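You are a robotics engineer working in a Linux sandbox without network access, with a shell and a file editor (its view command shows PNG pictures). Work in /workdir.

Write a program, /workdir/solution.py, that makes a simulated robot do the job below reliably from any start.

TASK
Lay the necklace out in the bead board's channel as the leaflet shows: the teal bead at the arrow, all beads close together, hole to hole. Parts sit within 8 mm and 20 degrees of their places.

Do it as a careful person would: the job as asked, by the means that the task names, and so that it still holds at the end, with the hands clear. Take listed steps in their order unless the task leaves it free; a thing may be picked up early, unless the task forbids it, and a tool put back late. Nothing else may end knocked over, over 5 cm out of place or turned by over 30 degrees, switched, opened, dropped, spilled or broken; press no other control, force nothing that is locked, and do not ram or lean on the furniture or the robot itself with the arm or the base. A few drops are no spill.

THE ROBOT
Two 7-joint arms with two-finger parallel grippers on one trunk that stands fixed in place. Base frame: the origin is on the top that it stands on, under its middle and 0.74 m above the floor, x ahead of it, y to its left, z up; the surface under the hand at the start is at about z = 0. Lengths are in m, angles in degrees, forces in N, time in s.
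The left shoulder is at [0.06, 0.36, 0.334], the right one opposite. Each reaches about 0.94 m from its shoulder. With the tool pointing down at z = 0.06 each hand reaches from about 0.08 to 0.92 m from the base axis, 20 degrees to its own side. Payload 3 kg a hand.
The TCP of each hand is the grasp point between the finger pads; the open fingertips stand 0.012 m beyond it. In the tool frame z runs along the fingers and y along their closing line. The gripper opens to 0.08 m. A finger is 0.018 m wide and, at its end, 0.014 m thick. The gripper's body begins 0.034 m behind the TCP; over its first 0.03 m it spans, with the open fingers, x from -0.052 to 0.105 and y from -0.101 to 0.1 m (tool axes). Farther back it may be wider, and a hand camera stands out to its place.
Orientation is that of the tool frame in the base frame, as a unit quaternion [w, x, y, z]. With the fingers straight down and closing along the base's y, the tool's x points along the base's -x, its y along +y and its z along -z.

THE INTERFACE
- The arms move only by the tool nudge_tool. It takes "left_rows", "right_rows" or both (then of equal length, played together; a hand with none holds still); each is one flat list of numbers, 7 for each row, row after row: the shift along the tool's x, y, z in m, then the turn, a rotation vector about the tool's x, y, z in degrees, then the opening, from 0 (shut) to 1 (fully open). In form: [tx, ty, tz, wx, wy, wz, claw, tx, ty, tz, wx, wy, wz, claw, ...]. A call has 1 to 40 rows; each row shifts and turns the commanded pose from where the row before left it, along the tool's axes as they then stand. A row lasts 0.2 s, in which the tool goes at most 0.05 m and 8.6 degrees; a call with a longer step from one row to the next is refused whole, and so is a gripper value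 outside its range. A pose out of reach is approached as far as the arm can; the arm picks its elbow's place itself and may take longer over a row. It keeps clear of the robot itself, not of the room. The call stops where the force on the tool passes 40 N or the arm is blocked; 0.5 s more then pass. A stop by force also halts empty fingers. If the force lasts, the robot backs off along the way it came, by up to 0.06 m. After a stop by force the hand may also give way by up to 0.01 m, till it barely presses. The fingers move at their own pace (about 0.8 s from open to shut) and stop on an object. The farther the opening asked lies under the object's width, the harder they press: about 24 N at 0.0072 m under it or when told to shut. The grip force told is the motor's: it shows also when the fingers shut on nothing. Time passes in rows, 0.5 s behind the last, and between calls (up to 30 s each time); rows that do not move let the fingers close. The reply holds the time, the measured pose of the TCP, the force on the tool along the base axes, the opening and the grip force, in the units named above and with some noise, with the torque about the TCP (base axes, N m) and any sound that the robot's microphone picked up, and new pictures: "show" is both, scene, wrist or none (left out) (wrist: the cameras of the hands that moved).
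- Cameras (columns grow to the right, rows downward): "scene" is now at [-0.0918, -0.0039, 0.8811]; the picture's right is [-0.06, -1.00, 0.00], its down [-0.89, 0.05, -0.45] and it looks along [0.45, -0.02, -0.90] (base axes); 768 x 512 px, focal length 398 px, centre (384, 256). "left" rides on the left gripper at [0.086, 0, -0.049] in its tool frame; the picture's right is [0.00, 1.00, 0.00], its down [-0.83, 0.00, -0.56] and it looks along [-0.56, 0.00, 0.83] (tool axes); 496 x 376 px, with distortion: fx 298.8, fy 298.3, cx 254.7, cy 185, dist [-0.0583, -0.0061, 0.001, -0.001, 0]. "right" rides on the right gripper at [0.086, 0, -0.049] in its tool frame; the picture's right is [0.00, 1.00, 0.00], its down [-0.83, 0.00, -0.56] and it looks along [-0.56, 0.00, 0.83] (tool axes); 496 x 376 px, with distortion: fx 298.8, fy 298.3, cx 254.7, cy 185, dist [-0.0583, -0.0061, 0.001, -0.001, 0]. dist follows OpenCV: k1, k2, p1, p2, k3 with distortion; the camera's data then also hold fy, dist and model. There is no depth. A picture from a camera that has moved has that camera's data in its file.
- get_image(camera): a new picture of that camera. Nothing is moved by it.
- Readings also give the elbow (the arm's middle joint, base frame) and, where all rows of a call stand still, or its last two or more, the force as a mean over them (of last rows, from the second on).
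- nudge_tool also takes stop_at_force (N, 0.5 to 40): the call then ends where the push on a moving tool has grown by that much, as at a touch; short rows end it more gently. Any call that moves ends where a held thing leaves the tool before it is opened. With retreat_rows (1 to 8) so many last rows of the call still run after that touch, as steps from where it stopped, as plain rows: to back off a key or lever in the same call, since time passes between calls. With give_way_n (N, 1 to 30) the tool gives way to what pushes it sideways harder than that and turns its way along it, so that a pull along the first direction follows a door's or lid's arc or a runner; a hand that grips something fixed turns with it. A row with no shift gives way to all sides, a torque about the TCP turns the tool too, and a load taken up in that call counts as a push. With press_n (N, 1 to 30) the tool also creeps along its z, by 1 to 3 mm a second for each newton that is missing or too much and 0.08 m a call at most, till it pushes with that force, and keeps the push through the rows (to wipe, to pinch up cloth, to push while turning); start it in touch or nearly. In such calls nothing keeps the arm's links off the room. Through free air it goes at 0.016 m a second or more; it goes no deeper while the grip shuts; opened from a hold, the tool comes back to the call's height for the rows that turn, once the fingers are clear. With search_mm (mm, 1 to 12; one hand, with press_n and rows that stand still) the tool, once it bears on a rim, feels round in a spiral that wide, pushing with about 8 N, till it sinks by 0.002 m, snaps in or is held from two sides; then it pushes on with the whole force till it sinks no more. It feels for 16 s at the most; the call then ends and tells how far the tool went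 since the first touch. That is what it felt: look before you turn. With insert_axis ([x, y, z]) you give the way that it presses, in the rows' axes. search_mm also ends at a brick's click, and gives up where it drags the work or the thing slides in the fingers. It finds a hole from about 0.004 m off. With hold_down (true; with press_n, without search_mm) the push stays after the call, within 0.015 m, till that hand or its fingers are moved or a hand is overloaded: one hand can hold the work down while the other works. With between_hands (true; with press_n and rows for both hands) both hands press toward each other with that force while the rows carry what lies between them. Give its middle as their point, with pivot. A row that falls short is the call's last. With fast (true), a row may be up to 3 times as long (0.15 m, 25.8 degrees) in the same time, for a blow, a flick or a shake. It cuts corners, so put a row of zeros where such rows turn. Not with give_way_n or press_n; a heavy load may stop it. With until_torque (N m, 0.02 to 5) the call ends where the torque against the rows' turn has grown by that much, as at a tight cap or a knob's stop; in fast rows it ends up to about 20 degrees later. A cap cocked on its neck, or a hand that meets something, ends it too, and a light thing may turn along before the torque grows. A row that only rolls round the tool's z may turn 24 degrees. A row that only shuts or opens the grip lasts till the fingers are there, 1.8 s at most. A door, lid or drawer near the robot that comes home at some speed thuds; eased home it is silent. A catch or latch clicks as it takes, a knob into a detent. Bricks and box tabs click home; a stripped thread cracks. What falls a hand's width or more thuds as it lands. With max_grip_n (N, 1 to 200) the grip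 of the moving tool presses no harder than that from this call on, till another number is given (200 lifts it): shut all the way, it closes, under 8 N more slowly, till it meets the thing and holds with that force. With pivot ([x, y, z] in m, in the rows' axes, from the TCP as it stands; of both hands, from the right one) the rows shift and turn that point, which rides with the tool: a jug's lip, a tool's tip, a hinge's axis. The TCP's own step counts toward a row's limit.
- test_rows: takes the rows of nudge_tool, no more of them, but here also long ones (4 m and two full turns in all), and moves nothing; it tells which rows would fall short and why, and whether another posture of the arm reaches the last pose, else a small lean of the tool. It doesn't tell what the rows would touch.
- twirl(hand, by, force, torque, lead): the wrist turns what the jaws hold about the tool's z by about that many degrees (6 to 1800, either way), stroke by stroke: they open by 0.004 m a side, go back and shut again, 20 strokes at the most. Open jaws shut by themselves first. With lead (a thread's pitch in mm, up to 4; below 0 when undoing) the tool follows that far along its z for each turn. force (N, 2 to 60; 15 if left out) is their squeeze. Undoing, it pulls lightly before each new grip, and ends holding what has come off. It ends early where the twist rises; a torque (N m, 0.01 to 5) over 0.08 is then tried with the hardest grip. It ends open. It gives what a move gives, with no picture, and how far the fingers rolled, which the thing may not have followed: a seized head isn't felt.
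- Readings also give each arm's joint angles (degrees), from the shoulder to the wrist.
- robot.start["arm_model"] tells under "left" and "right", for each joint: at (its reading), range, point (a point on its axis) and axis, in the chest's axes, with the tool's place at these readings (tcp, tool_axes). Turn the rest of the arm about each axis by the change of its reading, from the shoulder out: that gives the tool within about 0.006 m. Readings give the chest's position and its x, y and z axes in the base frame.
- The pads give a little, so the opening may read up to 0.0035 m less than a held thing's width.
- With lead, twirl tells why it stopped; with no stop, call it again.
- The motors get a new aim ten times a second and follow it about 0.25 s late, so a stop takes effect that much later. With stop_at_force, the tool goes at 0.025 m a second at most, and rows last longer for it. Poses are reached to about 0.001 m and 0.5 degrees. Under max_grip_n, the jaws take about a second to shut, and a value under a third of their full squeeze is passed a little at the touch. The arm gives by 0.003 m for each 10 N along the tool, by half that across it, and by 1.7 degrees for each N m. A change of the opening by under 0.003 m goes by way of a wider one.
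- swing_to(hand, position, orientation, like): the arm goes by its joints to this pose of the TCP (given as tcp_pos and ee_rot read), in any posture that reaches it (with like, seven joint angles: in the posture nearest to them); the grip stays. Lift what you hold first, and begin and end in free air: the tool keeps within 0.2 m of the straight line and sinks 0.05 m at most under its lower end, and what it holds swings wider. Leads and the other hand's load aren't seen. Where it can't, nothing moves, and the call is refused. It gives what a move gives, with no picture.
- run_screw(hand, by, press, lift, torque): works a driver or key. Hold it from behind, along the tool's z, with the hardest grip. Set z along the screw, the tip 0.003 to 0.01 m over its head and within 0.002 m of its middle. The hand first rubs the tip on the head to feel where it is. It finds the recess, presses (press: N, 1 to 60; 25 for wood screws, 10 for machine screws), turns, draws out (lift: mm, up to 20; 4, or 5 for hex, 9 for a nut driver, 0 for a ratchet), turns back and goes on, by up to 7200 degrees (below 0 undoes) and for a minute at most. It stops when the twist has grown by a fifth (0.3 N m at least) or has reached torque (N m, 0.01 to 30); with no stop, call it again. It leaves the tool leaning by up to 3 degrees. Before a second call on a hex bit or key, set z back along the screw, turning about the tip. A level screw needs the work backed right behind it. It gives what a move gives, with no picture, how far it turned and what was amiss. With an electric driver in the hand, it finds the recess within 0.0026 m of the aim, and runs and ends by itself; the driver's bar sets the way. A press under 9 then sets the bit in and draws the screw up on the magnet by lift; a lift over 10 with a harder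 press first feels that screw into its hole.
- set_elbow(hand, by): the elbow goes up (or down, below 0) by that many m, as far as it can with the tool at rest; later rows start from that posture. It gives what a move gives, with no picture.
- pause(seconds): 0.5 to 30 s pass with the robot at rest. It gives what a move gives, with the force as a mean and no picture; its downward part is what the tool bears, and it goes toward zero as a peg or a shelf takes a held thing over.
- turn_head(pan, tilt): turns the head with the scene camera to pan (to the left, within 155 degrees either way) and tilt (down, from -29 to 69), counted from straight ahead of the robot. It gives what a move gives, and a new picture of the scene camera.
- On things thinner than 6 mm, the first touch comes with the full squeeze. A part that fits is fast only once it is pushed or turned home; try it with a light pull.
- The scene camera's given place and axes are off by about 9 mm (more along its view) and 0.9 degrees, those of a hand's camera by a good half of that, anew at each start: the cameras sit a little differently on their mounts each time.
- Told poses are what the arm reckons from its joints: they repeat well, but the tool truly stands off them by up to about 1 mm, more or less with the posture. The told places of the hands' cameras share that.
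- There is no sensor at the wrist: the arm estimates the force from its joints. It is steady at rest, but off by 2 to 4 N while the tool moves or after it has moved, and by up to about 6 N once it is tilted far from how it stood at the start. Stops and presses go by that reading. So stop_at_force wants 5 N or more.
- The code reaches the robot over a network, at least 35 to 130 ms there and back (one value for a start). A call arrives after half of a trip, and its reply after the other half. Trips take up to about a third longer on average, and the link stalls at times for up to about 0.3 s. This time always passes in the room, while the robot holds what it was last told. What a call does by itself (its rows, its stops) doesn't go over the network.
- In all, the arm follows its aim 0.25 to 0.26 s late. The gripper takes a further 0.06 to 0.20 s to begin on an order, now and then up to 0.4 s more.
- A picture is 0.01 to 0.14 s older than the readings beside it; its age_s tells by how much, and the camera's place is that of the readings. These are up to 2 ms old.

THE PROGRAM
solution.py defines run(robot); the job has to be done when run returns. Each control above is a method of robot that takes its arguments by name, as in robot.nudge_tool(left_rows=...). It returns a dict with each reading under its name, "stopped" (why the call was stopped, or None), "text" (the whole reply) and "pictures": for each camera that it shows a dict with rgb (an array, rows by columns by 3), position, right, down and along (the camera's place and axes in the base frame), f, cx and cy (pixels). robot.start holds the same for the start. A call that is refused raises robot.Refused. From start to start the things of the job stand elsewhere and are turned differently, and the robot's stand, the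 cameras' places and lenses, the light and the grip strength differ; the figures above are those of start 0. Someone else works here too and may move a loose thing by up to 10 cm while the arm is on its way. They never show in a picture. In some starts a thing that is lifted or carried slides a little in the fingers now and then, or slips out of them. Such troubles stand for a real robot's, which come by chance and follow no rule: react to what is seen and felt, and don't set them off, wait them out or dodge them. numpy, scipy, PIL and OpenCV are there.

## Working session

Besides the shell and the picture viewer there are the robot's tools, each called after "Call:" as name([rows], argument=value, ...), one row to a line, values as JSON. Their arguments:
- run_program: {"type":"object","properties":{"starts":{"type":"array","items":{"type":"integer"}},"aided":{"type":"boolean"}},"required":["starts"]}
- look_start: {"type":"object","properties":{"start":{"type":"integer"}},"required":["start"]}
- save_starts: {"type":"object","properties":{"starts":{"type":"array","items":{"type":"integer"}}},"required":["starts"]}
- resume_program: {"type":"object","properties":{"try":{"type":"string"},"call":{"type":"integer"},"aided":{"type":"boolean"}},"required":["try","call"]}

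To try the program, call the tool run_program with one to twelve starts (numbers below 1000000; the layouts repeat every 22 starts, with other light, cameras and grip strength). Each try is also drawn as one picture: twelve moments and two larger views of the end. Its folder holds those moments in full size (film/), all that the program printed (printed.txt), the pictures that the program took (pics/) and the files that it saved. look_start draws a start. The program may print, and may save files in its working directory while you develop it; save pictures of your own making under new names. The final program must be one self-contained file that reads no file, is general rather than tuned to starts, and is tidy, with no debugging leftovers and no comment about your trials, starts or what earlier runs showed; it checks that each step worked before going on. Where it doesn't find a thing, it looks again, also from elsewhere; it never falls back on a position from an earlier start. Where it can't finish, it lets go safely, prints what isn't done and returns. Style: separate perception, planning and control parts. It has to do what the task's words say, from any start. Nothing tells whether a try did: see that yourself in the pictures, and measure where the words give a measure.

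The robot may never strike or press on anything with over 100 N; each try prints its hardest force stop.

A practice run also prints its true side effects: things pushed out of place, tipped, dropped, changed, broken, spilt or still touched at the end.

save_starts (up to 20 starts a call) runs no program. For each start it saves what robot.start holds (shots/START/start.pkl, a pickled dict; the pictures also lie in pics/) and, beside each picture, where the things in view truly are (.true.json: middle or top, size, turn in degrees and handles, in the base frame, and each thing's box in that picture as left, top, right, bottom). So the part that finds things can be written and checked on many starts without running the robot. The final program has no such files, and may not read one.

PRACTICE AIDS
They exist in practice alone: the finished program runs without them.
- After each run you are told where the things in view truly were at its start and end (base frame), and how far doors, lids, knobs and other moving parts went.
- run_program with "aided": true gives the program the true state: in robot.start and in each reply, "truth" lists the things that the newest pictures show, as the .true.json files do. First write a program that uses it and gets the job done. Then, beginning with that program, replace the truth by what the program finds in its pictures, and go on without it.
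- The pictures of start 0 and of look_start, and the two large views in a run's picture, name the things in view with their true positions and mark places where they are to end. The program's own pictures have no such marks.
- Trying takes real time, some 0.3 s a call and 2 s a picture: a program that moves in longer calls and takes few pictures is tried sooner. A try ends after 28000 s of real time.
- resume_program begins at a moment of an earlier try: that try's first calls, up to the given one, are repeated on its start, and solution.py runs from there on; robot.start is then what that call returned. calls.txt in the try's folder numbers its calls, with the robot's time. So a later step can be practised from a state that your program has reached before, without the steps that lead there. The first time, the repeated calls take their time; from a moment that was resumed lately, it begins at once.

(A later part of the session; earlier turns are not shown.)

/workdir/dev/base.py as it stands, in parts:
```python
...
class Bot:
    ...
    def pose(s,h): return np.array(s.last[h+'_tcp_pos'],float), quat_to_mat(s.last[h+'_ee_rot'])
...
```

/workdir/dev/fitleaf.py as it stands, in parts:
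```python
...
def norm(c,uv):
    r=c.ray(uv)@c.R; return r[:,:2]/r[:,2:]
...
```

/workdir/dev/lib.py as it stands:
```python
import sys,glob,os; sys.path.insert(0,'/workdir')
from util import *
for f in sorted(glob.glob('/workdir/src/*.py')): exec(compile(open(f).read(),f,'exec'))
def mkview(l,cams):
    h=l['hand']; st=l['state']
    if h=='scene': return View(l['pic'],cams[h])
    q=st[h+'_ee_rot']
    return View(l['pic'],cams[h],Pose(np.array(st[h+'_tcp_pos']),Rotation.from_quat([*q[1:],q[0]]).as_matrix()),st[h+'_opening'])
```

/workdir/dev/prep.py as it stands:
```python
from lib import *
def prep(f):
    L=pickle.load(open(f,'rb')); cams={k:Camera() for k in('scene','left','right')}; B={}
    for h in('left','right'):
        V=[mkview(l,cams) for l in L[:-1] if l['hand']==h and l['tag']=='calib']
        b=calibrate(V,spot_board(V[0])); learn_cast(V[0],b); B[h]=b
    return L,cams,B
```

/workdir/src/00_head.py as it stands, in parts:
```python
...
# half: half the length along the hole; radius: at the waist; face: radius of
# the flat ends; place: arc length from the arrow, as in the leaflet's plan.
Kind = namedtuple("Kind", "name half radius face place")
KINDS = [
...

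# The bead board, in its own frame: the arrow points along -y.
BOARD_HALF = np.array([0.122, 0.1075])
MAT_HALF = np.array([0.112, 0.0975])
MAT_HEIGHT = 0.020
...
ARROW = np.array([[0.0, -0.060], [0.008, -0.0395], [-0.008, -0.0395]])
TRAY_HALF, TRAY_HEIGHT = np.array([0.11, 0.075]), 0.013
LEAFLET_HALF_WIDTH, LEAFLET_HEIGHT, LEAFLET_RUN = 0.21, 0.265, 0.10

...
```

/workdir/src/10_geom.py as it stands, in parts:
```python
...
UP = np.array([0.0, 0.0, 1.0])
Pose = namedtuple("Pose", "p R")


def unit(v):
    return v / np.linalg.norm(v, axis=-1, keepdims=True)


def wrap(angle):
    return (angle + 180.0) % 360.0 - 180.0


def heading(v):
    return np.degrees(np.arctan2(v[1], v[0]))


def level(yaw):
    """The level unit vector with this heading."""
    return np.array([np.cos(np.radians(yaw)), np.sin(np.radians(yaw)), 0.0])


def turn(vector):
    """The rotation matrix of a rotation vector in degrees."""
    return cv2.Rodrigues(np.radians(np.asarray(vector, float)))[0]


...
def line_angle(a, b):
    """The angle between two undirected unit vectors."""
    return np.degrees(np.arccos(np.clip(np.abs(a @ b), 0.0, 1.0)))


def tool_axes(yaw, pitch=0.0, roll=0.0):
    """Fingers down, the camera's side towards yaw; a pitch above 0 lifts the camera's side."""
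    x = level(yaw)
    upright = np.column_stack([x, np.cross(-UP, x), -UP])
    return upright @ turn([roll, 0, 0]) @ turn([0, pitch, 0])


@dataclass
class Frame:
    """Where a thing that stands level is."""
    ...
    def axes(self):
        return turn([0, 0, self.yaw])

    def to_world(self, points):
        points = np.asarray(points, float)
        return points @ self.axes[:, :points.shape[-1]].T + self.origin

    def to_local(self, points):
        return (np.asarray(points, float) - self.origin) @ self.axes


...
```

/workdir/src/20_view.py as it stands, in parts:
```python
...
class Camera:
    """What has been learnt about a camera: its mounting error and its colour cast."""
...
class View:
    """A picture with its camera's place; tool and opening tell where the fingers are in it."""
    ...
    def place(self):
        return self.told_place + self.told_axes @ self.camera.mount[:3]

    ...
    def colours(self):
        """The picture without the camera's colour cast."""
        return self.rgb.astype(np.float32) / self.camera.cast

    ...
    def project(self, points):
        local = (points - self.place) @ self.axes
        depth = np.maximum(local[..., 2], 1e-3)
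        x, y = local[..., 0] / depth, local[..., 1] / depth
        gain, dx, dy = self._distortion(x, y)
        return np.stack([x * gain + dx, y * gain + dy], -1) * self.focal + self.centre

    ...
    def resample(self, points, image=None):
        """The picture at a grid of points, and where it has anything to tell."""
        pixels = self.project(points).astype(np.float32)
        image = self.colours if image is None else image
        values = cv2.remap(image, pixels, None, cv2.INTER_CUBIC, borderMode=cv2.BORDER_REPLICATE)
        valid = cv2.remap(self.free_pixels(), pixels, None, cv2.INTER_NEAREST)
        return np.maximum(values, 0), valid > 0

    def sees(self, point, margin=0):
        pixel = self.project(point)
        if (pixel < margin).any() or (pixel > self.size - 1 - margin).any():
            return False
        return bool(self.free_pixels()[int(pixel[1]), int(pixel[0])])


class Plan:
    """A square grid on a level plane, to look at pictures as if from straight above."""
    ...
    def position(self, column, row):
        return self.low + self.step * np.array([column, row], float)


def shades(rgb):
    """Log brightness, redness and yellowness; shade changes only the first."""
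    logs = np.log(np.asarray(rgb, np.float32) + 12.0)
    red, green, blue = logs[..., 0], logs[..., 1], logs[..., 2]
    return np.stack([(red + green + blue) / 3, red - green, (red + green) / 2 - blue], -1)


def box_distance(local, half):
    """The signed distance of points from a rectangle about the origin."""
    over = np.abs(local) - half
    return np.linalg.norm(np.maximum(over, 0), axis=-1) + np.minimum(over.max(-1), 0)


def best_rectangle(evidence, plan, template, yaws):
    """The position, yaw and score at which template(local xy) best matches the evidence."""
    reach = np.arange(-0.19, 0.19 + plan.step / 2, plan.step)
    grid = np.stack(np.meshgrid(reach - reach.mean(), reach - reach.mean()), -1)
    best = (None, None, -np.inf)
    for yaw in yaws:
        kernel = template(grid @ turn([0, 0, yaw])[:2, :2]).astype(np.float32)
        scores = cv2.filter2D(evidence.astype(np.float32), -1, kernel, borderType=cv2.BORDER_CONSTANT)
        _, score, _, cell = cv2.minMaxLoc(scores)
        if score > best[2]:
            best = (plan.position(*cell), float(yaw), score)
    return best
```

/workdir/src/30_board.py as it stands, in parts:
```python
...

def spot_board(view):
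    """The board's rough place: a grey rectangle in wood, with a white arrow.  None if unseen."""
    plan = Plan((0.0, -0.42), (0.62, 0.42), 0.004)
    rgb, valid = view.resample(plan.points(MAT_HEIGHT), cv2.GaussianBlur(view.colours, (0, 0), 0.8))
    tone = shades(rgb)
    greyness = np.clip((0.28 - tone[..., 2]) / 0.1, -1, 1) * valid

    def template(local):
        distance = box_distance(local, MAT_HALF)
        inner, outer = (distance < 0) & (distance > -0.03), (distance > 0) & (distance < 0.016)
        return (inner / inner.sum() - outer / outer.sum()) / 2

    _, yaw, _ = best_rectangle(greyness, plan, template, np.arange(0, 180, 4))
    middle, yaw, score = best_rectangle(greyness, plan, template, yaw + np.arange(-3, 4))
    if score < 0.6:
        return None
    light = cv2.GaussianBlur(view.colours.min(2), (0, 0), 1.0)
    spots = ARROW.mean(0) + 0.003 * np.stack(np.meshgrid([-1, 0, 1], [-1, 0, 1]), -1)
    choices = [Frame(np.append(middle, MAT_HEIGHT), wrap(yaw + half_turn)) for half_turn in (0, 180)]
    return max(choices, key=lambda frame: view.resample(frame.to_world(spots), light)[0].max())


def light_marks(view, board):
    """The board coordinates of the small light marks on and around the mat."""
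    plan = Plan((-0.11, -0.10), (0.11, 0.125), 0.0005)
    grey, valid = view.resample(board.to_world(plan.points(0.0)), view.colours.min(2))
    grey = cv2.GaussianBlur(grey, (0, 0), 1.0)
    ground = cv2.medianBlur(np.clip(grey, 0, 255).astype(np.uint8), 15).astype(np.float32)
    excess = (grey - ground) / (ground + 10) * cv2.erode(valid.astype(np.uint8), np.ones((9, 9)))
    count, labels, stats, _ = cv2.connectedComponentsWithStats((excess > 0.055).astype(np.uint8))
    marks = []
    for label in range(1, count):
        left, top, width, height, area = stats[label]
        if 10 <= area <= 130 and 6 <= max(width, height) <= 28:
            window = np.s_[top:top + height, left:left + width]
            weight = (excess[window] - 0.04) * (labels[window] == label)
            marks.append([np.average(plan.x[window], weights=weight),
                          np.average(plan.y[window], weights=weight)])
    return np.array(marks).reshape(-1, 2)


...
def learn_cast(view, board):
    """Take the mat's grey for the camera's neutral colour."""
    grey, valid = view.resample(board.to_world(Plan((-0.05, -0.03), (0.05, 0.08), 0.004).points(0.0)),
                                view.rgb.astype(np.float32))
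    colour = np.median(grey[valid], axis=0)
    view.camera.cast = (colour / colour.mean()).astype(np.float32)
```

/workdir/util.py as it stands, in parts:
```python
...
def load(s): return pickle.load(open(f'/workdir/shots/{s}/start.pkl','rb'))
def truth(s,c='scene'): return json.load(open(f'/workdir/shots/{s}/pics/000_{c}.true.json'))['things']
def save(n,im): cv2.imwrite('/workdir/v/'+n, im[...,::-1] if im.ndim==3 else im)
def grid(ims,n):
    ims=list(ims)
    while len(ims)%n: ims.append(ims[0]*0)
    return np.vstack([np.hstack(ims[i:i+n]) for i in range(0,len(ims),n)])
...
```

View /workdir/v/a.png

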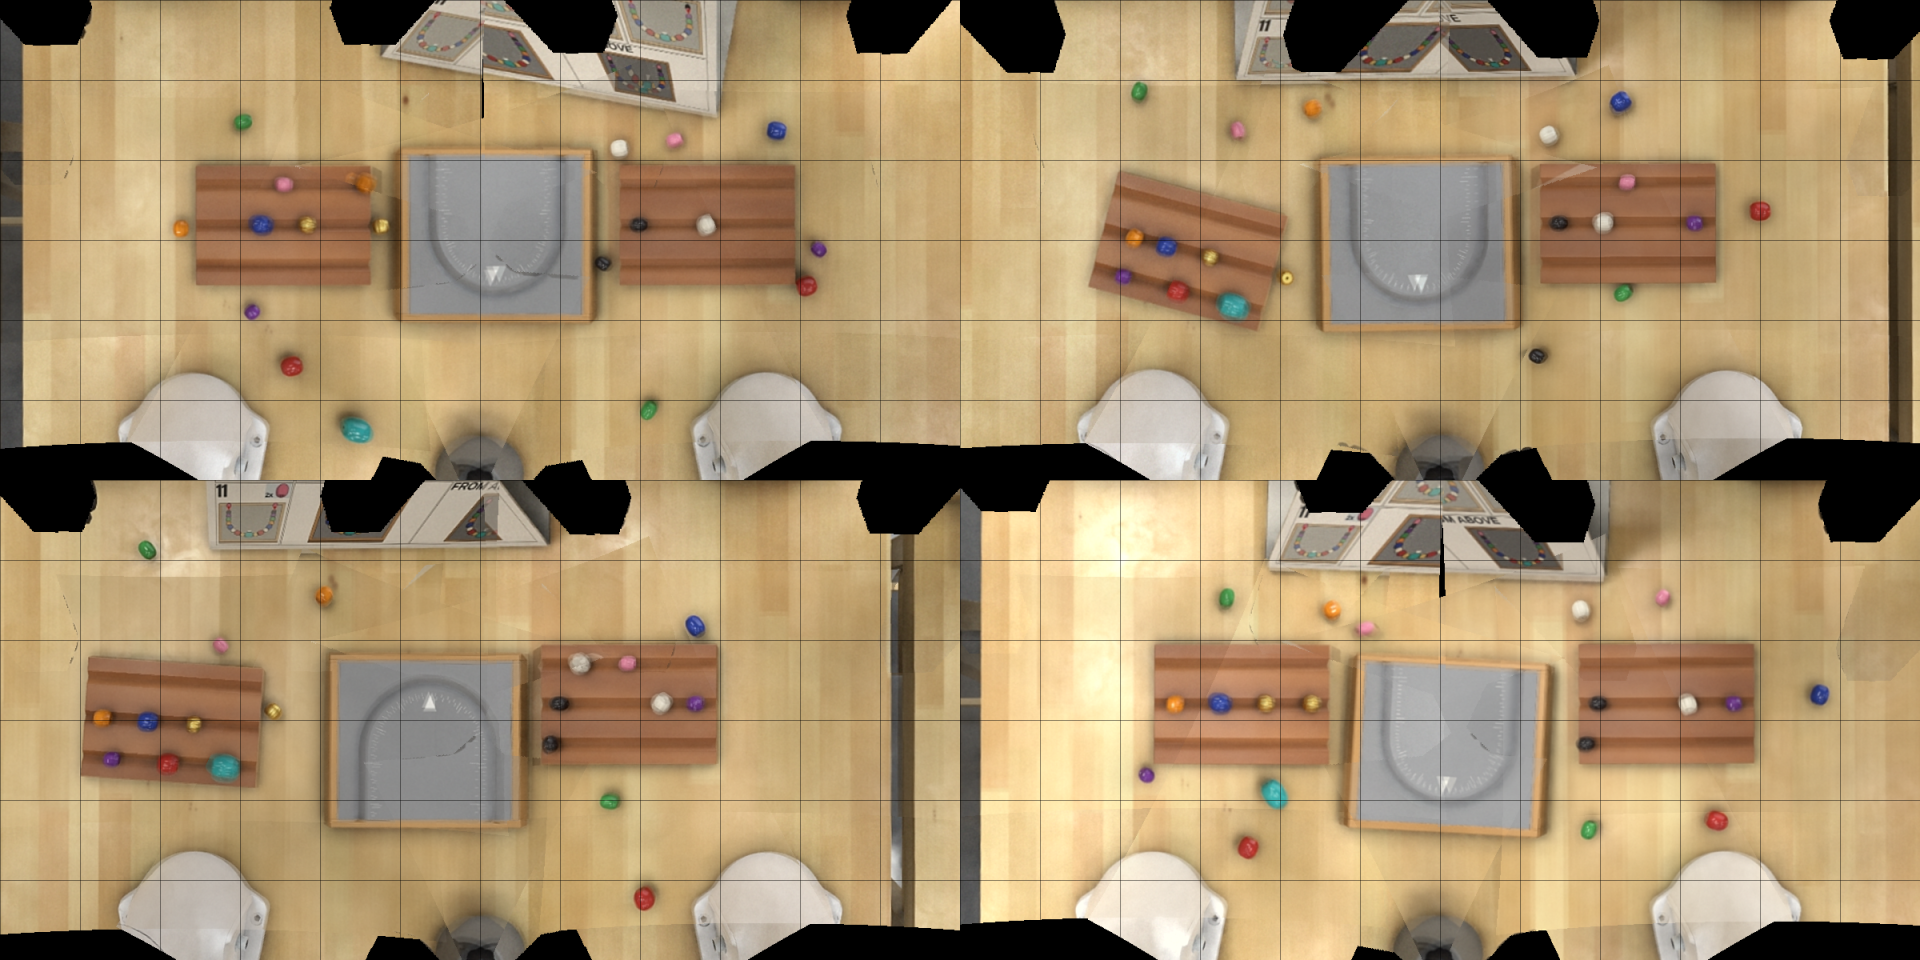

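View /workdir/v/b.png

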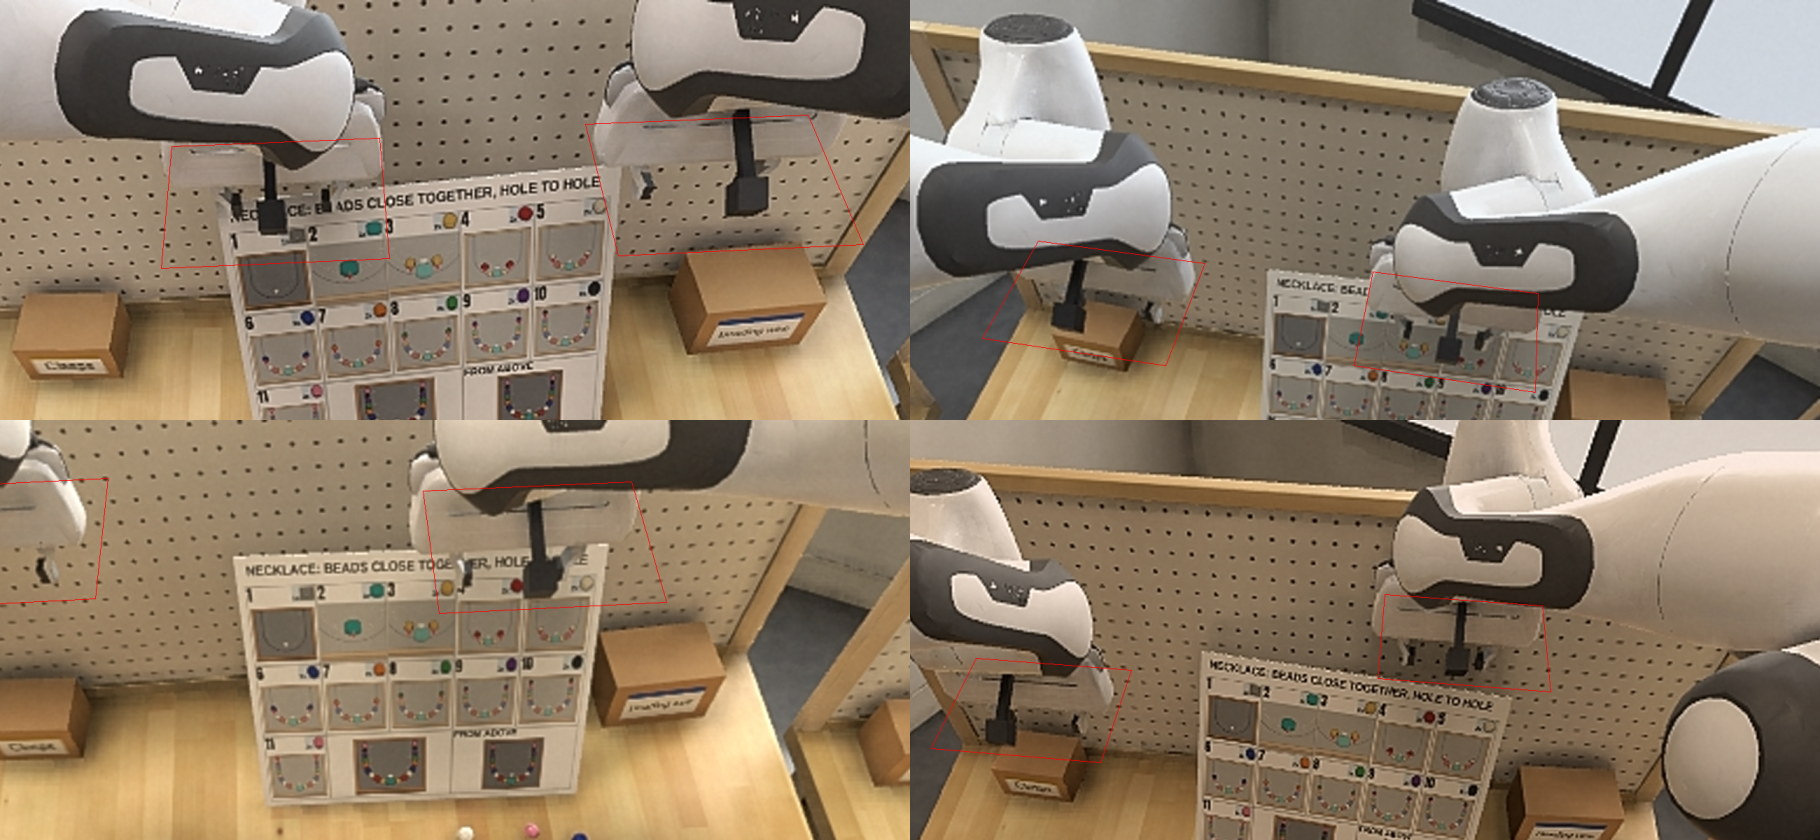

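```bash
cd /workdir && cat > src/40_fit.py <<'E'


# =============================================================================
# Perception: one bead, from close by
# =============================================================================
# Points of a picture are complex numbers here, and so are edges: an edge's
# angle is twice that of its normal, so that it doesn't matter which side is darker.

def edge_field(rgb, valid, blur, floor):
    """The edges of a picture, each measured against the others around it."""
    tone = cv2.GaussianBlur(shades(rgb + 12.0) * np.float32([1.0, 1.6, 1.0]), (0, 0), blur)
    slope = np.gradient(tone, axis=1) + 1j * np.gradient(tone, axis=0)
    power = (np.abs(slope) ** 2).sum(2) * blur ** 2
    usable = cv2.erode(valid.astype(np.uint8), np.ones((int(3 * blur) | 1,) * 2))
    around = cv2.GaussianBlur(power * usable, (0, 0), 3 * blur)
    return (usable * blur ** 2 * (slope ** 2).sum(2) / (power + around + floor ** 2)).astype(np.complex64)


@lru_cache(maxsize=None)
def bead_shapes(kind, distance):
    """For each whole angle between the hole and the line of sight: edge points, edges and the hole's place."""
    around = np.exp(2j * np.pi * np.arange(48) / 48)
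    normals = np.exp(2j * np.pi * np.arange(180) / 180)
    along = np.linspace(-1, 1, 11)[:, None]
    rings = np.sqrt(kind.radius ** 2 - (kind.radius ** 2 - kind.face ** 2) * along ** 2) * around
    points, edges, holes = [], [], []
    for angle in np.radians(np.arange(91)):
        def seen(x, ring):
            nearer = x * np.cos(angle) - ring.real * np.sin(angle)
            return (x * np.sin(angle) + ring.real * np.cos(angle) + 1j * ring.imag) / (1 - nearer / distance)

        cloud = seen(along * kind.half, rings)
        support = (cloud.reshape(-1, 1) * normals.conj()).real.max(0)
        reach = support / np.maximum((around[:, None] * normals.conj()).real, 1e-6)
        rim = cloud[-1, ::2]
        tangent = np.roll(rim, -1) - np.roll(rim, 1)
        inside = (support - (rim[:, None] * normals.conj()).real).min(1)
        facing = np.clip((np.cos(angle) - kind.half / distance) / 0.2, 0, 1)
        weight = 0.7 * facing * np.clip(inside / 0.001, 0, 1) * np.abs(tangent) / (0.5 * kind.radius)
        points.append(np.r_[around * reach.min(1), rim])
        edges.append(np.r_[normals[reach.argmin(1)] ** 2 / 48, -np.exp(2j * np.angle(tangent)) * weight / 24])
        holes.append(seen(kind.half, 0j))
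    return np.array(points), np.array(edges), np.array(holes)


class Sight:
    """A view's close-up around a point, on a plane square to the line of sight."""
    STEP = 0.00025

    def __init__(self, view, point, reach):
        self.eye, self.point = view.place, point
        self.distance = np.linalg.norm(point - self.eye)
        self.ray = (point - self.eye) / self.distance
        right = unit(np.cross(view.axes[:, 1], self.ray))
        down = np.cross(self.ray, right)
        self.basis = right + 1j * down
        self.half = int(reach / self.STEP)
        ticks = np.arange(-self.half, self.half + 1) * self.STEP
        self.rgb, self.valid = view.resample(point + ticks[None, :, None] * right + ticks[:, None, None] * down)
        blur = max(1.5, 0.9 * self.distance / view.focal[0] / self.STEP)
        self.edges = edge_field(self.rgb, self.valid, blur, 0.02)
        self.holes = self._dark_dots(blur)

    def _dark_dots(self, blur):
        light = cv2.GaussianBlur(np.log(self.rgb.max(2) + 12.0), (0, 0), max(blur, 2.0))
        ring = 0.0022 / self.STEP * np.exp(2j * np.pi * np.arange(10) / 10)
        around = np.sort([np.roll(light, (round(z.imag), round(z.real)), (0, 1)) for z in ring], axis=0)[1]
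        return np.tanh(np.maximum(around - light, 0) / 0.15) * self.valid

    def flatten(self, points):
        offset = points - self.point
        return offset @ self.basis / (1 + offset @ self.ray / self.distance)

    def direction(self, spot):
        return unit(self.point + (spot * self.basis.conj()).real - self.eye)

    def read(self, image, spots):
        last = 2 * self.half
        return image[np.clip(spots.imag / self.STEP + self.half + 0.5, 0, last).astype(int),
                     np.clip(spots.real / self.STEP + self.half + 0.5, 0, last).astype(int)]

    def match(self, kind, axes, spots, scale=1.0):
        """How well a bead fits, for each of the axes (rows) with its middle at each of the spots (columns)."""
        points, edges, holes = bead_shapes(kind, round(max(self.distance, 0.06) / 0.02) * 0.02)
        facing = -axes @ self.ray
        angle = np.round(np.degrees(np.arccos(np.minimum(np.abs(facing), 1)))).astype(int)
        twist = np.exp(1j * np.angle(axes @ self.basis * np.where(facing < 0, -1, 1)))[:, None]
        placed = (points[angle] * twist)[:, None] * np.reshape(scale, (-1, 1)) + spots[:, None]
        outline = np.einsum("asp,ap->as", self.read(self.edges, placed), (edges[angle] * twist ** 2).conj()).real
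        hole = self.read(self.holes, holes[angle][:, None] * twist * scale + spots)
        return outline + 0.2 * hole * np.clip((np.abs(facing[:, None]) - 0.15) / 0.25, 0, 1)

    def roundest_spot(self, kind, slack):
        """Where, within slack, a round thing of the bead's size is."""
        spots = square_spots(slack, 0.0008)
        spots = spots[np.abs(spots) <= slack]
        around = np.exp(2j * np.pi * np.arange(32) / 32)
        radii = np.linspace(0.96 * min(kind.radius, kind.half), 1.02 * np.hypot(kind.half, kind.face), 6)
        found = self.read(self.edges, spots[:, None, None] + around[:, None] * radii)
        return spots[(found * around.conj()[:, None] ** 2).real.max(2).mean(1).argmax()]


def square_spots(reach, step):
    ticks = np.arange(-round(reach / step), round(reach / step) + 1) * step
    return (ticks + 1j * ticks[:, None]).ravel()


def spread_axes(count):
    """Unit vectors spread evenly over the upper half of a sphere."""
    height = (np.arange(count) + 0.5) / count
    flat = np.sqrt(1 - height ** 2) * np.exp(2.399963j * np.arange(count))
    return np.column_stack([flat.real, flat.imag, height])


def meeting_point(eyes, directions, guess, pull=1e-3):
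    """The point nearest to all lines of sight; the guess settles what they leave open."""
    across = [np.eye(3) - np.outer(d, d) for d in directions]
    return np.linalg.solve(sum(across) + pull * np.eye(3), sum(a @ e for a, e in zip(across, eyes)) + pull * guess)


Fit = namedtuple("Fit", "centre axis score margin")


def fit_bead(views, kind, guess, slack, axes=spread_axes(500)):
    """Fit the bead's outline, end face and hole to views of it.

    The score is the mean match; the margin is its lead over any clearly other axis.
    """
    size = np.hypot(kind.half, kind.face) + 0.005
    sights = [Sight(view, guess, size + slack) for view in views]
    eyes = [sight.eye for sight in sights]
    tables, spots = [], []
    for sight in sights:
        spots.append(sight.roundest_spot(kind, slack) + square_spots(0.0018, 0.0006))
        tables.append(sight.match(kind, axes, spots[-1]))
    total = np.mean([table.max(1) for table in tables], axis=0)
    best = total.argmax()
    axis = axes[best]
    margin = total[best] - total[line_angle(axes, axis) > 25].max(initial=0.0)
    lines = [sight.direction(spot[table[best].argmax()]) for sight, spot, table in zip(sights, spots, tables)]
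    centre = meeting_point(eyes, lines, guess)

    cube = np.stack(np.meshgrid(*[np.arange(-2, 3)] * 3), -1).reshape(-1, 3)
    if len(views) == 1:
        cube = cube - np.outer(cube @ lines[0], lines[0])
    score = 0.0
    for step, swing in ((0.0005, 0.06), (0.00025, 0.03)):
        first = unit(np.cross(axis, [0.3, 0.5, 0.8]))
        tips = square_spots(2 * swing, swing)[:, None]
        near_axes = unit(axis + tips.real * first + tips.imag * np.cross(axis, first))
        centres = centre + cube * step
        table = np.mean([sight.match(kind, near_axes, sight.flatten(centres),
                                     sight.distance / np.linalg.norm(centres - sight.eye, axis=1))
                         for sight in sights], axis=0)
        score = table.max()
        weight = np.exp((table - score) / 0.008)
        axis, centre = unit(weight.sum(1) @ near_axes), weight.sum(0) @ centres / weight.sum()
    return Fit(centre, axis, score, margin)
E
cat > dev/e_fit.py <<'E'
from prep import *
import time
KD={k.name:k for k in KINDS}
def kind_of(t): return [k for k in KINDS if k.name in t['name']][0]
def cases():
    C=[]
    for s in (2,5,13,14):
        L,cams,B=prep(f'/workdir/runs/007_start{s}/log.pkl'); G={}
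        for l in L[:-1]:
            if l['tag'][0]=='close':
                t=l['tag'][1]; v=mkview(l,cams)
                if v.sees(np.array(t['centre']),30) and np.linalg.norm(v.place-t['centre'])<0.16: G.setdefault((t['name'],tuple(t['centre'])),(t,[]))[1].append(v)
        C+=[(s,t,V) for t,V in G.values()]
    return C
def draw(view,kind,fit,size=0.02):
    S=Sight(view,fit.centre,size); im=S.rgb.clip(0,255).astype(np.uint8).copy()
    im=np.uint8(255*(im/255.)**0.7)
    points,edges,holes=bead_shapes(kind,round(max(S.distance,.06)/.02)*.02)
    f=-fit.axis@S.ray; a=int(round(np.degrees(np.arccos(abs(f))))); tw=np.exp(1j*np.angle(fit.axis@S.basis*np.sign(f)))
    for z,e in zip(np.r_[points[a],holes[a]]*tw,np.r_[edges[a],1]):
        if abs(e)>1e-3: im[int(z.imag/S.STEP+S.half+.5),int(z.real/S.STEP+S.half+.5)]=(0,255,255) if kind.name!='teal' else (255,0,0)
    return im
if __name__=='__main__':
    C=cases(); rng=np.random.default_rng(0); ims=[]
    for s,t,V in C:
        k=kind_of(t); t0=time.time(); f=fit_bead(V,k,np.array(t['centre'])+rng.normal(size=3)*[.002,.002,.002*(len(V)>1)],0.008)
        dy=(heading(f.axis)-t['yaw']+90)%180-90
        print(s,k.name,len(V),np.round((f.centre-t['centre'])*1000,1),'dyaw',round(dy),'el',round(np.degrees(np.arcsin(abs(f.axis[2])))),t['tilt'],'sc %.2f %.2f'%(f.score,f.margin),round(time.time()-t0,2))
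        ims+=[draw(v,k,f) for v in V]
    save('a.png',grid(ims,11))
E
cd dev && python e_fit.py
```

```text
2 orange 1 [-1.4 -0.  -1. ] dyaw 2 el 9 7 sc 0.69 0.01 0.23
2 gold 2 [-0.8  0.1  0. ] dyaw 77 el 85 82 sc 0.78 0.02 0.27
2 gold 2 [-1.2 -0.4  0.7] dyaw 1 el 70 0 sc 0.67 0.00 0.15
2 blue 2 [-1.2 -0.1 -0.5] dyaw 3 el 2 0 sc 0.79 0.18 0.22
5 green 2 [ 1.6 -1.2 -0.2] dyaw 0 el 1 56 sc 0.75 0.16 0.23
5 white 2 [1.9 0.2 1. ] dyaw -1 el 1 0 sc 0.79 0.12 0.21
5 green 1 [1.2 0.5 0.5] dyaw 2 el 4 0 sc 0.76 0.11 0.14
5 gold 2 [ 0.4  0.2 -1.5] dyaw 79 el 89 90 sc 0.92 0.20 0.17
5 gold 2 [ 0.9  0.  -0.1] dyaw 1 el 1 0 sc 0.62 0.05 0.18
5 teal 1 [ 0.6 -0.1 -0.9] dyaw 2 el 1 0 sc 0.68 0.05 0.17
13 green 2 [-0.2 -2.2 -1. ] dyaw -1 el 1 0 sc 0.76 0.21 0.24
13 purple 2 [ 0.1 -1.4  0.7] dyaw -1 el 2 0 sc 0.74 0.08 0.23
13 white 2 [ 0.3 -1.  -0.4] dyaw -1 el 18 22 sc 0.78 0.07 0.19
13 black 2 [-0.2 -1.9 -1.4] dyaw -1 el 1 0 sc 0.75 0.04 0.3
13 green 1 [ 0.4 -0.7 -2. ] dyaw 0 el 2 0 sc 0.87 0.17 0.12
13 white 1 [-0.8  0.3 -1.7] dyaw -1 el 19 25 sc 0.93 0.20 0.11
13 gold 2 [-0.6 -1.4 -0.2] dyaw -6 el 11 0 sc 0.73 0.01 0.23
13 teal 1 [-0.9 -1.9 -0.8] dyaw 0 el 0 0 sc 0.67 0.07 0.13
14 black 2 [-0.8  1.7 -0.9] dyaw -1 el 1 19 sc 0.71 0.11 0.2
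14 black 2 [-0.9  1.5 -0.7] dyaw 1 el 1 0 sc 0.80 0.17 0.17
14 blue 2 [-0.4  0.7 -1. ] dyaw 0 el 1 25 sc 0.74 0.06 0.22
14 gold 2 [-0.   1.5 -0.7] dyaw 0 el 2 0 sc 0.62 0.02 0.16
14 gold 2 [ 0.   1.5 -0.4] dyaw 0 el 2 0 sc 0.64 0.00 0.14
14 blue 2 [ 0.3  1.4 -1.3] dyaw 2 el 1 0 sc 0.68 0.10 0.16
14 teal 2 [ 0.4  0.6 -1.1] dyaw -2 el 2 0 sc 0.69 0.08 0.19
```

View /workdir/v/a.png

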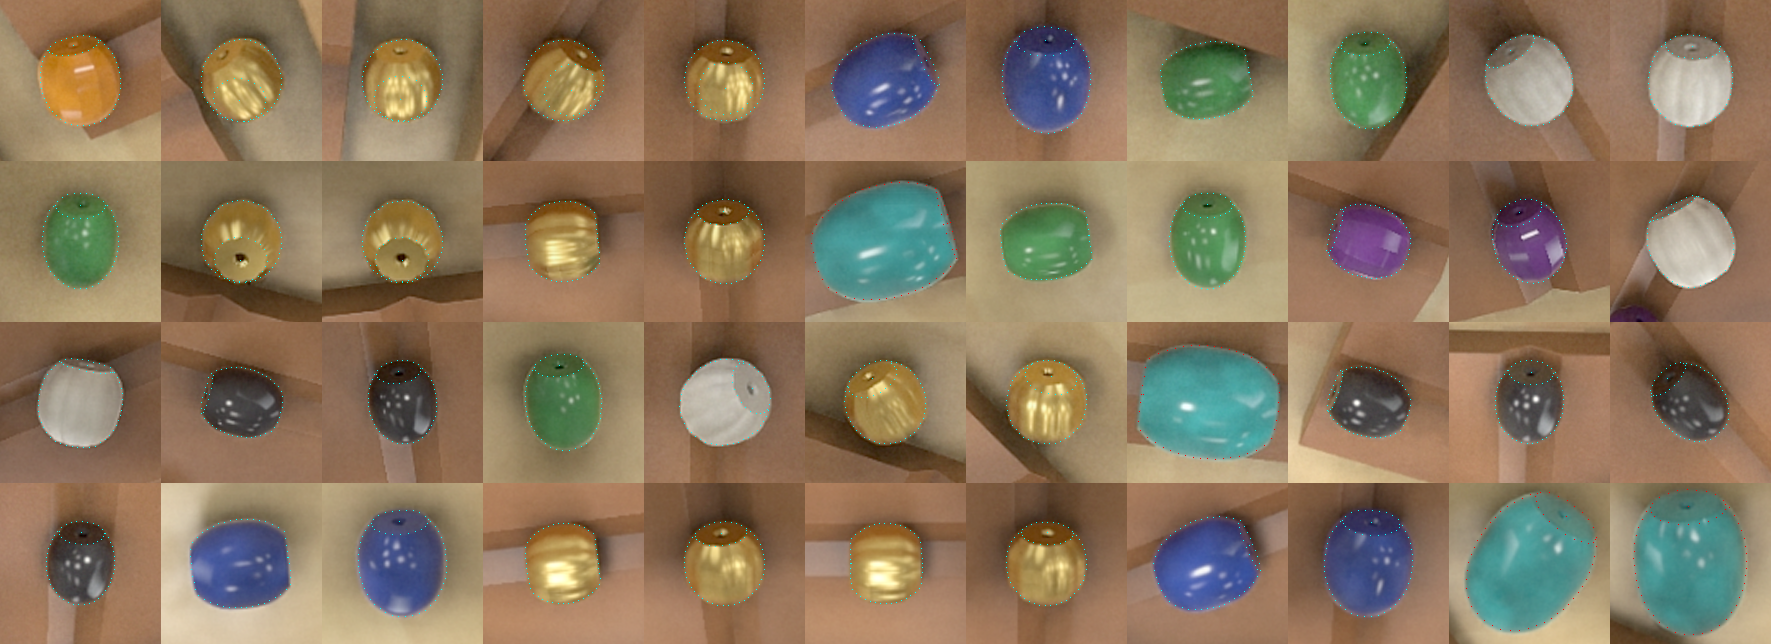

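```bash
cd /workdir && python - <<'E'
s=open('src/40_fit.py').read()
a=s.index('@lru_cache'); b=s.index('class Sight')
s=s[:a]+'''@lru_cache(maxsize=None)
def bead_shapes(kind, distance):
    """A bead's looks for each whole angle between its hole and the line of sight.

    Gives points with the edges expected there (outline, rim of the end face,
    ribs), and points of the end face (the hole first, then smooth ones).
    """
    around = np.exp(2j * np.pi * np.arange(48) / 48)
    normals = np.exp(2j * np.pi * np.arange(180) / 180)
    along = np.linspace(-1, 1, 11)[:, None]
    narrowing = kind.radius ** 2 - kind.face ** 2
    radii = np.sqrt(kind.radius ** 2 - narrowing * along ** 2)
    flat = np.r_[0, around[::6] * (kind.face + HOLE_RADIUS) / 2]
    points, edges, faces = [], [], []
    for angle in np.radians(np.arange(91)):
        def nearness(x, ring):
            return x * np.cos(angle) - ring.real * np.sin(angle)

        def seen(x, ring):
            return (x * np.sin(angle) + ring.real * np.cos(angle) + 1j * ring.imag) / (1 - nearness(x, ring) / distance)

        cloud = seen(along * kind.half, radii * around)
        support = (cloud.reshape(-1, 1) * normals.conj()).real.max(0)
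        reach = support / np.maximum((around[:, None] * normals.conj()).real, 1e-6)

        rim = cloud[-1, ::2]
        tangent = np.roll(rim, -1) - np.roll(rim, 1)
        inside = (support - (rim[:, None] * normals.conj()).real).min(1)
        facing = np.clip((np.cos(angle) - kind.half / distance) / 0.2, 0, 1)
        weight = facing * np.clip(inside / 0.001, 0, 1) * np.abs(tangent) / (0.5 * kind.radius)

        ribs = np.s_[2:-1:2, ::3]
        front = nearness(along * narrowing / kind.half, radii * around)[ribs].ravel().argsort()[-24:]
        rib_ways = np.gradient(cloud, axis=0)[ribs].ravel()[front]

        points.append(np.r_[around * reach.min(1), rim, cloud[ribs].ravel()[front]])
        edges.append(np.r_[normals[reach.argmin(1)] ** 2 / 48,
                           -np.exp(2j * np.angle(tangent)) * weight * RIM_WEIGHT / 24,
                           -np.exp(2j * np.angle(rib_ways)) * kind.ribs / 24])
        faces.append(seen(kind.half, flat))
    return np.array(points), np.array(edges), np.array(faces)


'''+s[b:]
a=s.index('        points, edges, holes = bead_shapes'); b=s.index('    def roundest_spot')
s=s[:a]+'''        points, edges, faces = bead_shapes(kind, round(max(self.distance, 0.06) / 0.02) * 0.02)
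        facing = -axes @ self.ray
        angle = np.round(np.degrees(np.arccos(np.minimum(np.abs(facing), 1)))).astype(int)
        twist = np.exp(1j * np.angle(axes @ self.basis * np.where(facing < 0, -1, 1)))[:, None]

        def placed(shape):
            return (shape[angle] * twist)[:, None] * np.reshape(scale, (-1, 1)) + spots[:, None]

        outline = np.einsum("asp,ap->as", self.read(self.edges, placed(points)), (edges[angle] * twist ** 2).conj())
        face = placed(faces)
        end = HOLE_WEIGHT * self.read(self.holes, face[..., 0]) - FACE_WEIGHT * np.abs(self.read(self.edges, face[..., 1:])).mean(2)
        return outline.real + end * np.clip((np.abs(facing[:, None]) - 0.15) / 0.25, 0, 1)

'''+s[b:]
s=s.replace('''def edge_field''','''RIM_WEIGHT, HOLE_WEIGHT, FACE_WEIGHT = 0.7, 0.2, 0.2


def edge_field''',1)
open('src/40_fit.py','w').write(s)
s=open('src/00_head.py').read()
s=s.replace('"name half radius face place"','"name half radius face ribs place"').replace('''# the flat ends; place: arc''','''# the flat ends; ribs: how plainly lines run along it; place: arc''')
import re
for n,r in dict(teal=.1,gold=.5,red=.1,white=.5,blue=.1,orange=.2,green=.1,purple=.2,black=.1,pink=.1).items():
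    s=re.sub(r'(Kind\("%s", [\d.]+, [\d.]+, [\d.]+, )'%n,r'\g<1>%s, '%r,s)
s=s.replace(''']

# The bead board''',''']
HOLE_RADIUS = 0.0017

# The bead board''')
open('src/00_head.py','w').write(s)
s=open('dev/e_fit.py').read()
s=s.replace("holes[a]]","holes[a][0]]").replace("np.r_[points[a],","np.r_[points[a][:72],").replace("np.r_[edges[a],1]","np.r_[edges[a][:72],1]")
open('dev/e_fit.py','w').write(s)
E
cd dev && python e_fit.py
```

```text
2 orange 1 [-1.7  0.  -1.2] dyaw -26 el 75 7 sc 0.60 0.00 0.22
2 gold 2 [-1.2  0.2 -0.7] dyaw -3 el 11 82 sc 0.84 0.05 0.26
2 gold 2 [-1.1 -0.3  0.7] dyaw -2 el 1 0 sc 0.71 0.11 0.21
2 blue 2 [-1.1 -0.  -0.5] dyaw 2 el 1 0 sc 0.77 0.20 0.28
5 green 2 [ 1.6 -1.2 -0.2] dyaw 0 el 1 56 sc 0.75 0.18 0.27
5 white 2 [1.9 0.2 1. ] dyaw -1 el 1 0 sc 0.85 0.15 0.31
5 green 1 [1.3 0.5 0.6] dyaw 2 el 2 0 sc 0.73 0.10 0.15
5 gold 2 [ 0.5  0.2 -1.5] dyaw -79 el 87 90 sc 0.98 0.21 0.24
5 gold 2 [ 0.9  0.  -0. ] dyaw -1 el 2 0 sc 0.74 0.18 0.25
5 teal 1 [ 0.6 -0.  -0.9] dyaw 1 el 1 0 sc 0.68 0.09 0.18
13 green 2 [-0.2 -2.2 -1. ] dyaw -1 el 1 0 sc 0.76 0.23 0.23
13 purple 2 [ 0.1 -1.4  0.8] dyaw 0 el 0 0 sc 0.73 0.07 0.27
13 white 2 [ 0.3 -1.  -0.3] dyaw -1 el 19 22 sc 0.79 0.12 0.23
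13 black 2 [-0.2 -1.9 -1.3] dyaw 0 el 0 0 sc 0.74 0.09 0.29
13 green 1 [ 0.5 -0.7 -2. ] dyaw 0 el 2 0 sc 0.85 0.16 0.11
13 white 1 [-0.9  0.2 -1.7] dyaw 0 el 19 25 sc 1.00 0.25 0.11
13 gold 2 [-0.5 -1.6  0.1] dyaw -6 el 12 0 sc 0.78 0.07 0.25
13 teal 1 [-0.9 -1.9 -0.8] dyaw 0 el 0 0 sc 0.69 0.10 0.13
14 black 2 [-0.8  1.8 -0.8] dyaw 0 el 0 19 sc 0.70 0.14 0.28
14 black 2 [-0.9  1.6 -0.6] dyaw 1 el 1 0 sc 0.78 0.18 0.22
14 blue 2 [-0.4  0.7 -1. ] dyaw 1 el 1 25 sc 0.75 0.10 0.23
14 gold 2 [-0.1  1.4 -0.6] dyaw 0 el 2 0 sc 0.72 0.15 0.23
14 gold 2 [-0.1  1.4 -0.2] dyaw 0 el 1 0 sc 0.74 0.07 0.28
14 blue 2 [ 0.3  1.4 -1.2] dyaw 2 el 2 0 sc 0.68 0.12 0.25
14 teal 2 [ 0.8  1.  -1.6] dyaw 0 el 2 0 sc 0.72 0.06 0.19
```

```bash
cd /workdir && df -h . | tail -1 && python - <<'E'
s=open('src/10_geom.py').read()
a=s.index('def heading'); b=s.index('def turn(')
s=s[:a]+'''def heading(v):
    return np.degrees(np.arctan2(v[..., 1], v[..., 0]))


def level(yaw):
    """The level unit vector with this heading."""
    yaw = np.radians(yaw)
    return np.stack([np.cos(yaw), np.sin(yaw), np.zeros_like(yaw)], -1)


'''+s[b:]
a=s.index('def tool_axes'); b=s.index('@dataclass\nclass Frame')
s=s[:a]+'''def tool_axes(yaw, pitch):
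    """Fingers down, the camera's side towards yaw; a pitch above 0 lifts the camera's side."""
    yaw, pitch = np.broadcast_arrays(np.asarray(yaw, float), np.radians(pitch))
    ahead, cos, sin = level(yaw), np.cos(pitch)[..., None], np.sin(pitch)[..., None]
    return np.stack([ahead * cos + UP * sin, np.cross(ahead, UP), ahead * sin - UP * cos], -1)


def pose_with(point, in_tool, axes):
    """The tool's pose that has these axes and brings a point of the tool to a point of the room."""
    return Pose(point - np.einsum("...ij,...j->...i", axes, in_tool), axes)


def shifted(pose, shift):
    return Pose(pose.p + shift, pose.R)


def raised(pose, height):
    return shifted(pose, UP * max(height - pose.p[2], 0.0))


def combinations(*choices):
    """One flat array for each list of choices, together holding every combination."""
    return [values.ravel() for values in np.meshgrid(*choices, indexing="ij")]


def box_distance(local, half):
    """The signed distance of points from a rectangle about the origin."""
    over = np.abs(local) - half
    return np.linalg.norm(np.maximum(over, 0), axis=-1) + np.minimum(over.max(-1), 0)


'''+s[b:]
s=s.replace('''Pose = namedtuple("Pose", "p R")
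''','''

class Pose(namedtuple("Pose", "p R")):
    """The tool's place and axes, or a whole batch of them."""

    def pick(self, index):
        return Pose(self.p[index], self.R[index])
''')
open('src/10_geom.py','w').write(s)
s=open('src/20_view.py').read()
a=s.index('def box_distance'); b=s.index('def best_rectangle')
s=s[:a]+s[b:]
a=s.index('def best_rectangle')
s=s[:a]+'''def best_rectangle(evidence, plan, template, yaws, height):
    """The frame in which template(local xy) best matches the evidence, and its score."""
    ticks = np.arange(-round(0.25 / plan.step), round(0.25 / plan.step) + 1) * plan.step
    grid = np.stack(np.meshgrid(ticks, ticks), -1)

    def match(yaw):
        kernel = template(grid @ turn([0, 0, yaw])[:2, :2]).astype(np.float32)
        scores = cv2.filter2D(evidence.astype(np.float32), -1, kernel, borderType=cv2.BORDER_CONSTANT)
        _, score, _, cell = cv2.minMaxLoc(scores)
        return Frame(np.append(plan.position(*cell), height), float(yaw)), score

    rough, _ = max(map(match, yaws), key=lambda found: found[1])
    return max(map(match, rough.yaw + np.arange(-2, 2.1, 0.5)), key=lambda found: found[1])


def contrast(inner, outer):
    """A template that gives 1 where the evidence is 1 on inner and -1 on outer."""
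    return (inner / inner.sum() - outer / outer.sum()) / 2
'''
open('src/20_view.py','w').write(s)
s=open('src/30_board.py').read()
a=s.index('def spot_board'); b=s.index('def light_marks')
s=s[:a]+'''def greyness(view, plan, height):
    """1 where a level plane looks grey or white, -1 where it looks like wood, 0 where unseen."""
    rgb, valid = view.resample(plan.points(height), cv2.GaussianBlur(view.colours, (0, 0), 0.8))
    return np.clip((0.28 - shades(rgb)[..., 2]) / 0.1, -1, 1) * valid


def spot_board(view):
    """The board's rough place: a grey rectangle in wood, with a white arrow.  None if unseen."""
    def template(local):
        distance = box_distance(local, MAT_HALF)
        return contrast((distance < 0) & (distance > -0.03), (distance > 0) & (distance < 0.016))

    plan = Plan((0.0, -0.42), (0.62, 0.42), 0.004)
    mat, score = best_rectangle(greyness(view, plan, MAT_HEIGHT), plan, template, np.arange(0, 180, 4), MAT_HEIGHT)
    if score < 0.6:
        return None
    light = cv2.GaussianBlur(view.colours.min(2), (0, 0), 1.0)
    spots = ARROW.mean(0) + 0.003 * np.stack(np.meshgrid([-1, 0, 1], [-1, 0, 1]), -1)
    choices = [Frame(mat.origin, wrap(mat.yaw + half_turn)) for half_turn in (0, 180)]
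    return max(choices, key=lambda frame: view.resample(frame.to_world(spots), light)[0].max())


'''+s[b:]
open('src/30_board.py','w').write(s)
s=open('src/00_head.py').read()
s=s.replace("0.21, 0.265, 0.10","0.21, 0.265, 0.0965")
open('src/00_head.py','w').write(s)
E
cat > src/35_furniture.py <<'E'


# =============================================================================
# Perception: the leaflet and the trays
# =============================================================================

def spot_leaflet(view, board):
    """The middle of the standing leaflet's foot, its x pointing to the back.  None if unseen."""
    def template(local):
        back, aside = local[..., 0], np.abs(local[..., 1]) - LEAFLET_HALF_WIDTH
        sheet = (back > 0) & (back < 0.04) & (aside < 0)
        return contrast(sheet, (back > -0.02) & (back < 0.04) & (aside < 0.03) & ~sheet)

    plan = Plan((0.3, -0.6), (0.72, 0.6), 0.004)
    evidence = greyness(view, plan, 0.0)
    evidence[box_distance(board.to_local(plan.points(0.0))[..., :2], BOARD_HALF) < 0.005] = -1
    foot, score = best_rectangle(evidence, plan, template, np.arange(-32, 33, 4), 0.0)
    return foot if score > 0.4 else None


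def spot_trays(views):
    """The places of the reddish trays."""
    def template(local):
        distance = box_distance(local, TRAY_HALF)
        return contrast((distance < 0) & (distance > -0.02), (distance > 0) & (distance < 0.01))

    plan = Plan((0.0, -0.62), (0.62, 0.62), 0.002)
    votes, voters = 0.0, 0.0
    for view in views:
        rgb, valid = view.resample(plan.points(TRAY_HEIGHT))
        tone = shades(cv2.GaussianBlur(rgb, (0, 0), 0.7))
        votes += np.clip((tone[..., 1] - 0.35 * tone[..., 2] - 0.08) / 0.06, -1, 1) * valid
        voters += valid
    evidence = votes / np.maximum(voters, 1)
    trays = []
    while len(trays) < 3:
        tray, score = best_rectangle(evidence, plan, template, np.arange(0, 180, 4), TRAY_HEIGHT)
        if score < 0.5:
            break
        trays.append(tray)
        evidence[box_distance(tray.to_local(plan.points(0.0))[..., :2], TRAY_HALF) < 0] = -1
    return trays
E
cat > dev/e_furn.py <<'E'
from prep import *
import time
ims=[]
for s in range(40):
    d=load(s); v=View(d['pictures']['scene'],Camera()); b=spot_board(v); learn_cast(v,b); f=spot_leaflet(v,b)
    t=[x for x in truth(s) if x['name']=='bead board'][0]
    print(s,None if f is None else (f.origin[:2].round(3).tolist(),f.yaw),end='; ')
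    if s<24:
        im=v.rgb.copy()
        if f: cv2.polylines(im,[np.int32(v.project(f.to_world([[0,-.21,0],[0,.21,0],[.0965,.21,.265],[.0965,-.21,.265]])))],True,(255,0,0),1)
        c=np.int32(v.project(np.array([.5,0,.05]))); ims.append(np.pad(im,((200,200),(200,200),(0,0)))[c[1]+80:c[1]+280,c[0]+40:c[0]+360])
save('a.png',grid(ims,6))
for s in (2,5,13,14):
    L,cams,B=prep(f'/workdir/runs/007_start{s}/log.pkl'); t0=time.time()
    print(s,[(t.origin[:2].round(3).tolist(),t.yaw) for t in spot_trays([mkview(l,cams) for l in L[:-1] if l['tag']=='survey'])],time.time()-t0)
E
cd dev && python e_furn.py
```

```text
/dev/vda        252G  1.8G   80G   3% /
0 ([0.476, -0.1], 4.5); 1 ([0.5, -0.028], 2.5); 2 ([0.492, -0.096], -10.0); 3 ([0.508, -0.096], -1.5); 4 ([0.468, 0.004], 4.5); 5 ([0.508, 0.048], 2.0); 6 ([0.512, -0.02], -1.5); 7 ([0.524, 0.04], -6.0); 8 ([0.512, -0.064], -2.5); 9 ([0.512, -0.08], -6.5); 10 ([0.46, -0.112], 0.5); 11 ([0.488, 0.02], -5.0); 12 ([0.5, -0.008], -3.0); 13 ([0.512, 0.136], 0.5); 14 ([0.5, -0.008], -2.5); 15 ([0.512, 0.076], 0.0); 16 ([0.532, 0.068], -1.5); 17 ([0.504, 0.16], -5.0); 18 ([0.496, -0.06], -8.0); 19 ([0.508, 0.068], 0.5); 20 ([0.508, -0.096], 8.0); 21 ([0.472, -0.104], 0.0); 22 ([0.444, -0.092], 3.5); 23 ([0.488, -0.024], 4.0); 24 ([0.488, -0.08], -10.0); 25 ([0.492, -0.088], -2.0); 26 ([0.468, 0.016], 4.0); 27 ([0.504, 0.06], 1.5); 28 ([0.496, -0.024], -2.0); 29 ([0.532, 0.012], -6.0); 30 ([0.48, -0.064], -2.0); 31 ([0.496, -0.08], -6.5); 32 ([0.48, -0.144], 2.0); 33 ([0.512, 0.004], -4.0); 34 ([0.512, -0.016], -1.5); 35 ([0.528, 0.14], 1.5); 36 ([0.496, 0.016], -2.0); 37 ([0.532, 0.104], -0.5); 38 ([0.544, 0.068], -1.5); 39 ([0.512, 0.128], -3.0); 2 [([0.318, 0.246], 90.0), ([0.318, -0.284], 90.0)] 3.429386615753174
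5 [([0.286, 0.314], 75.0), ([0.32, -0.236], 90.0)] 3.4595632553100586
13 [([0.296, 0.384], 86.0), ([0.32, -0.186], 90.0)] 2.968715190887451
14 [([0.318, 0.248], 90.0), ([0.32, -0.284], 90.0)] 2.837977409362793
```

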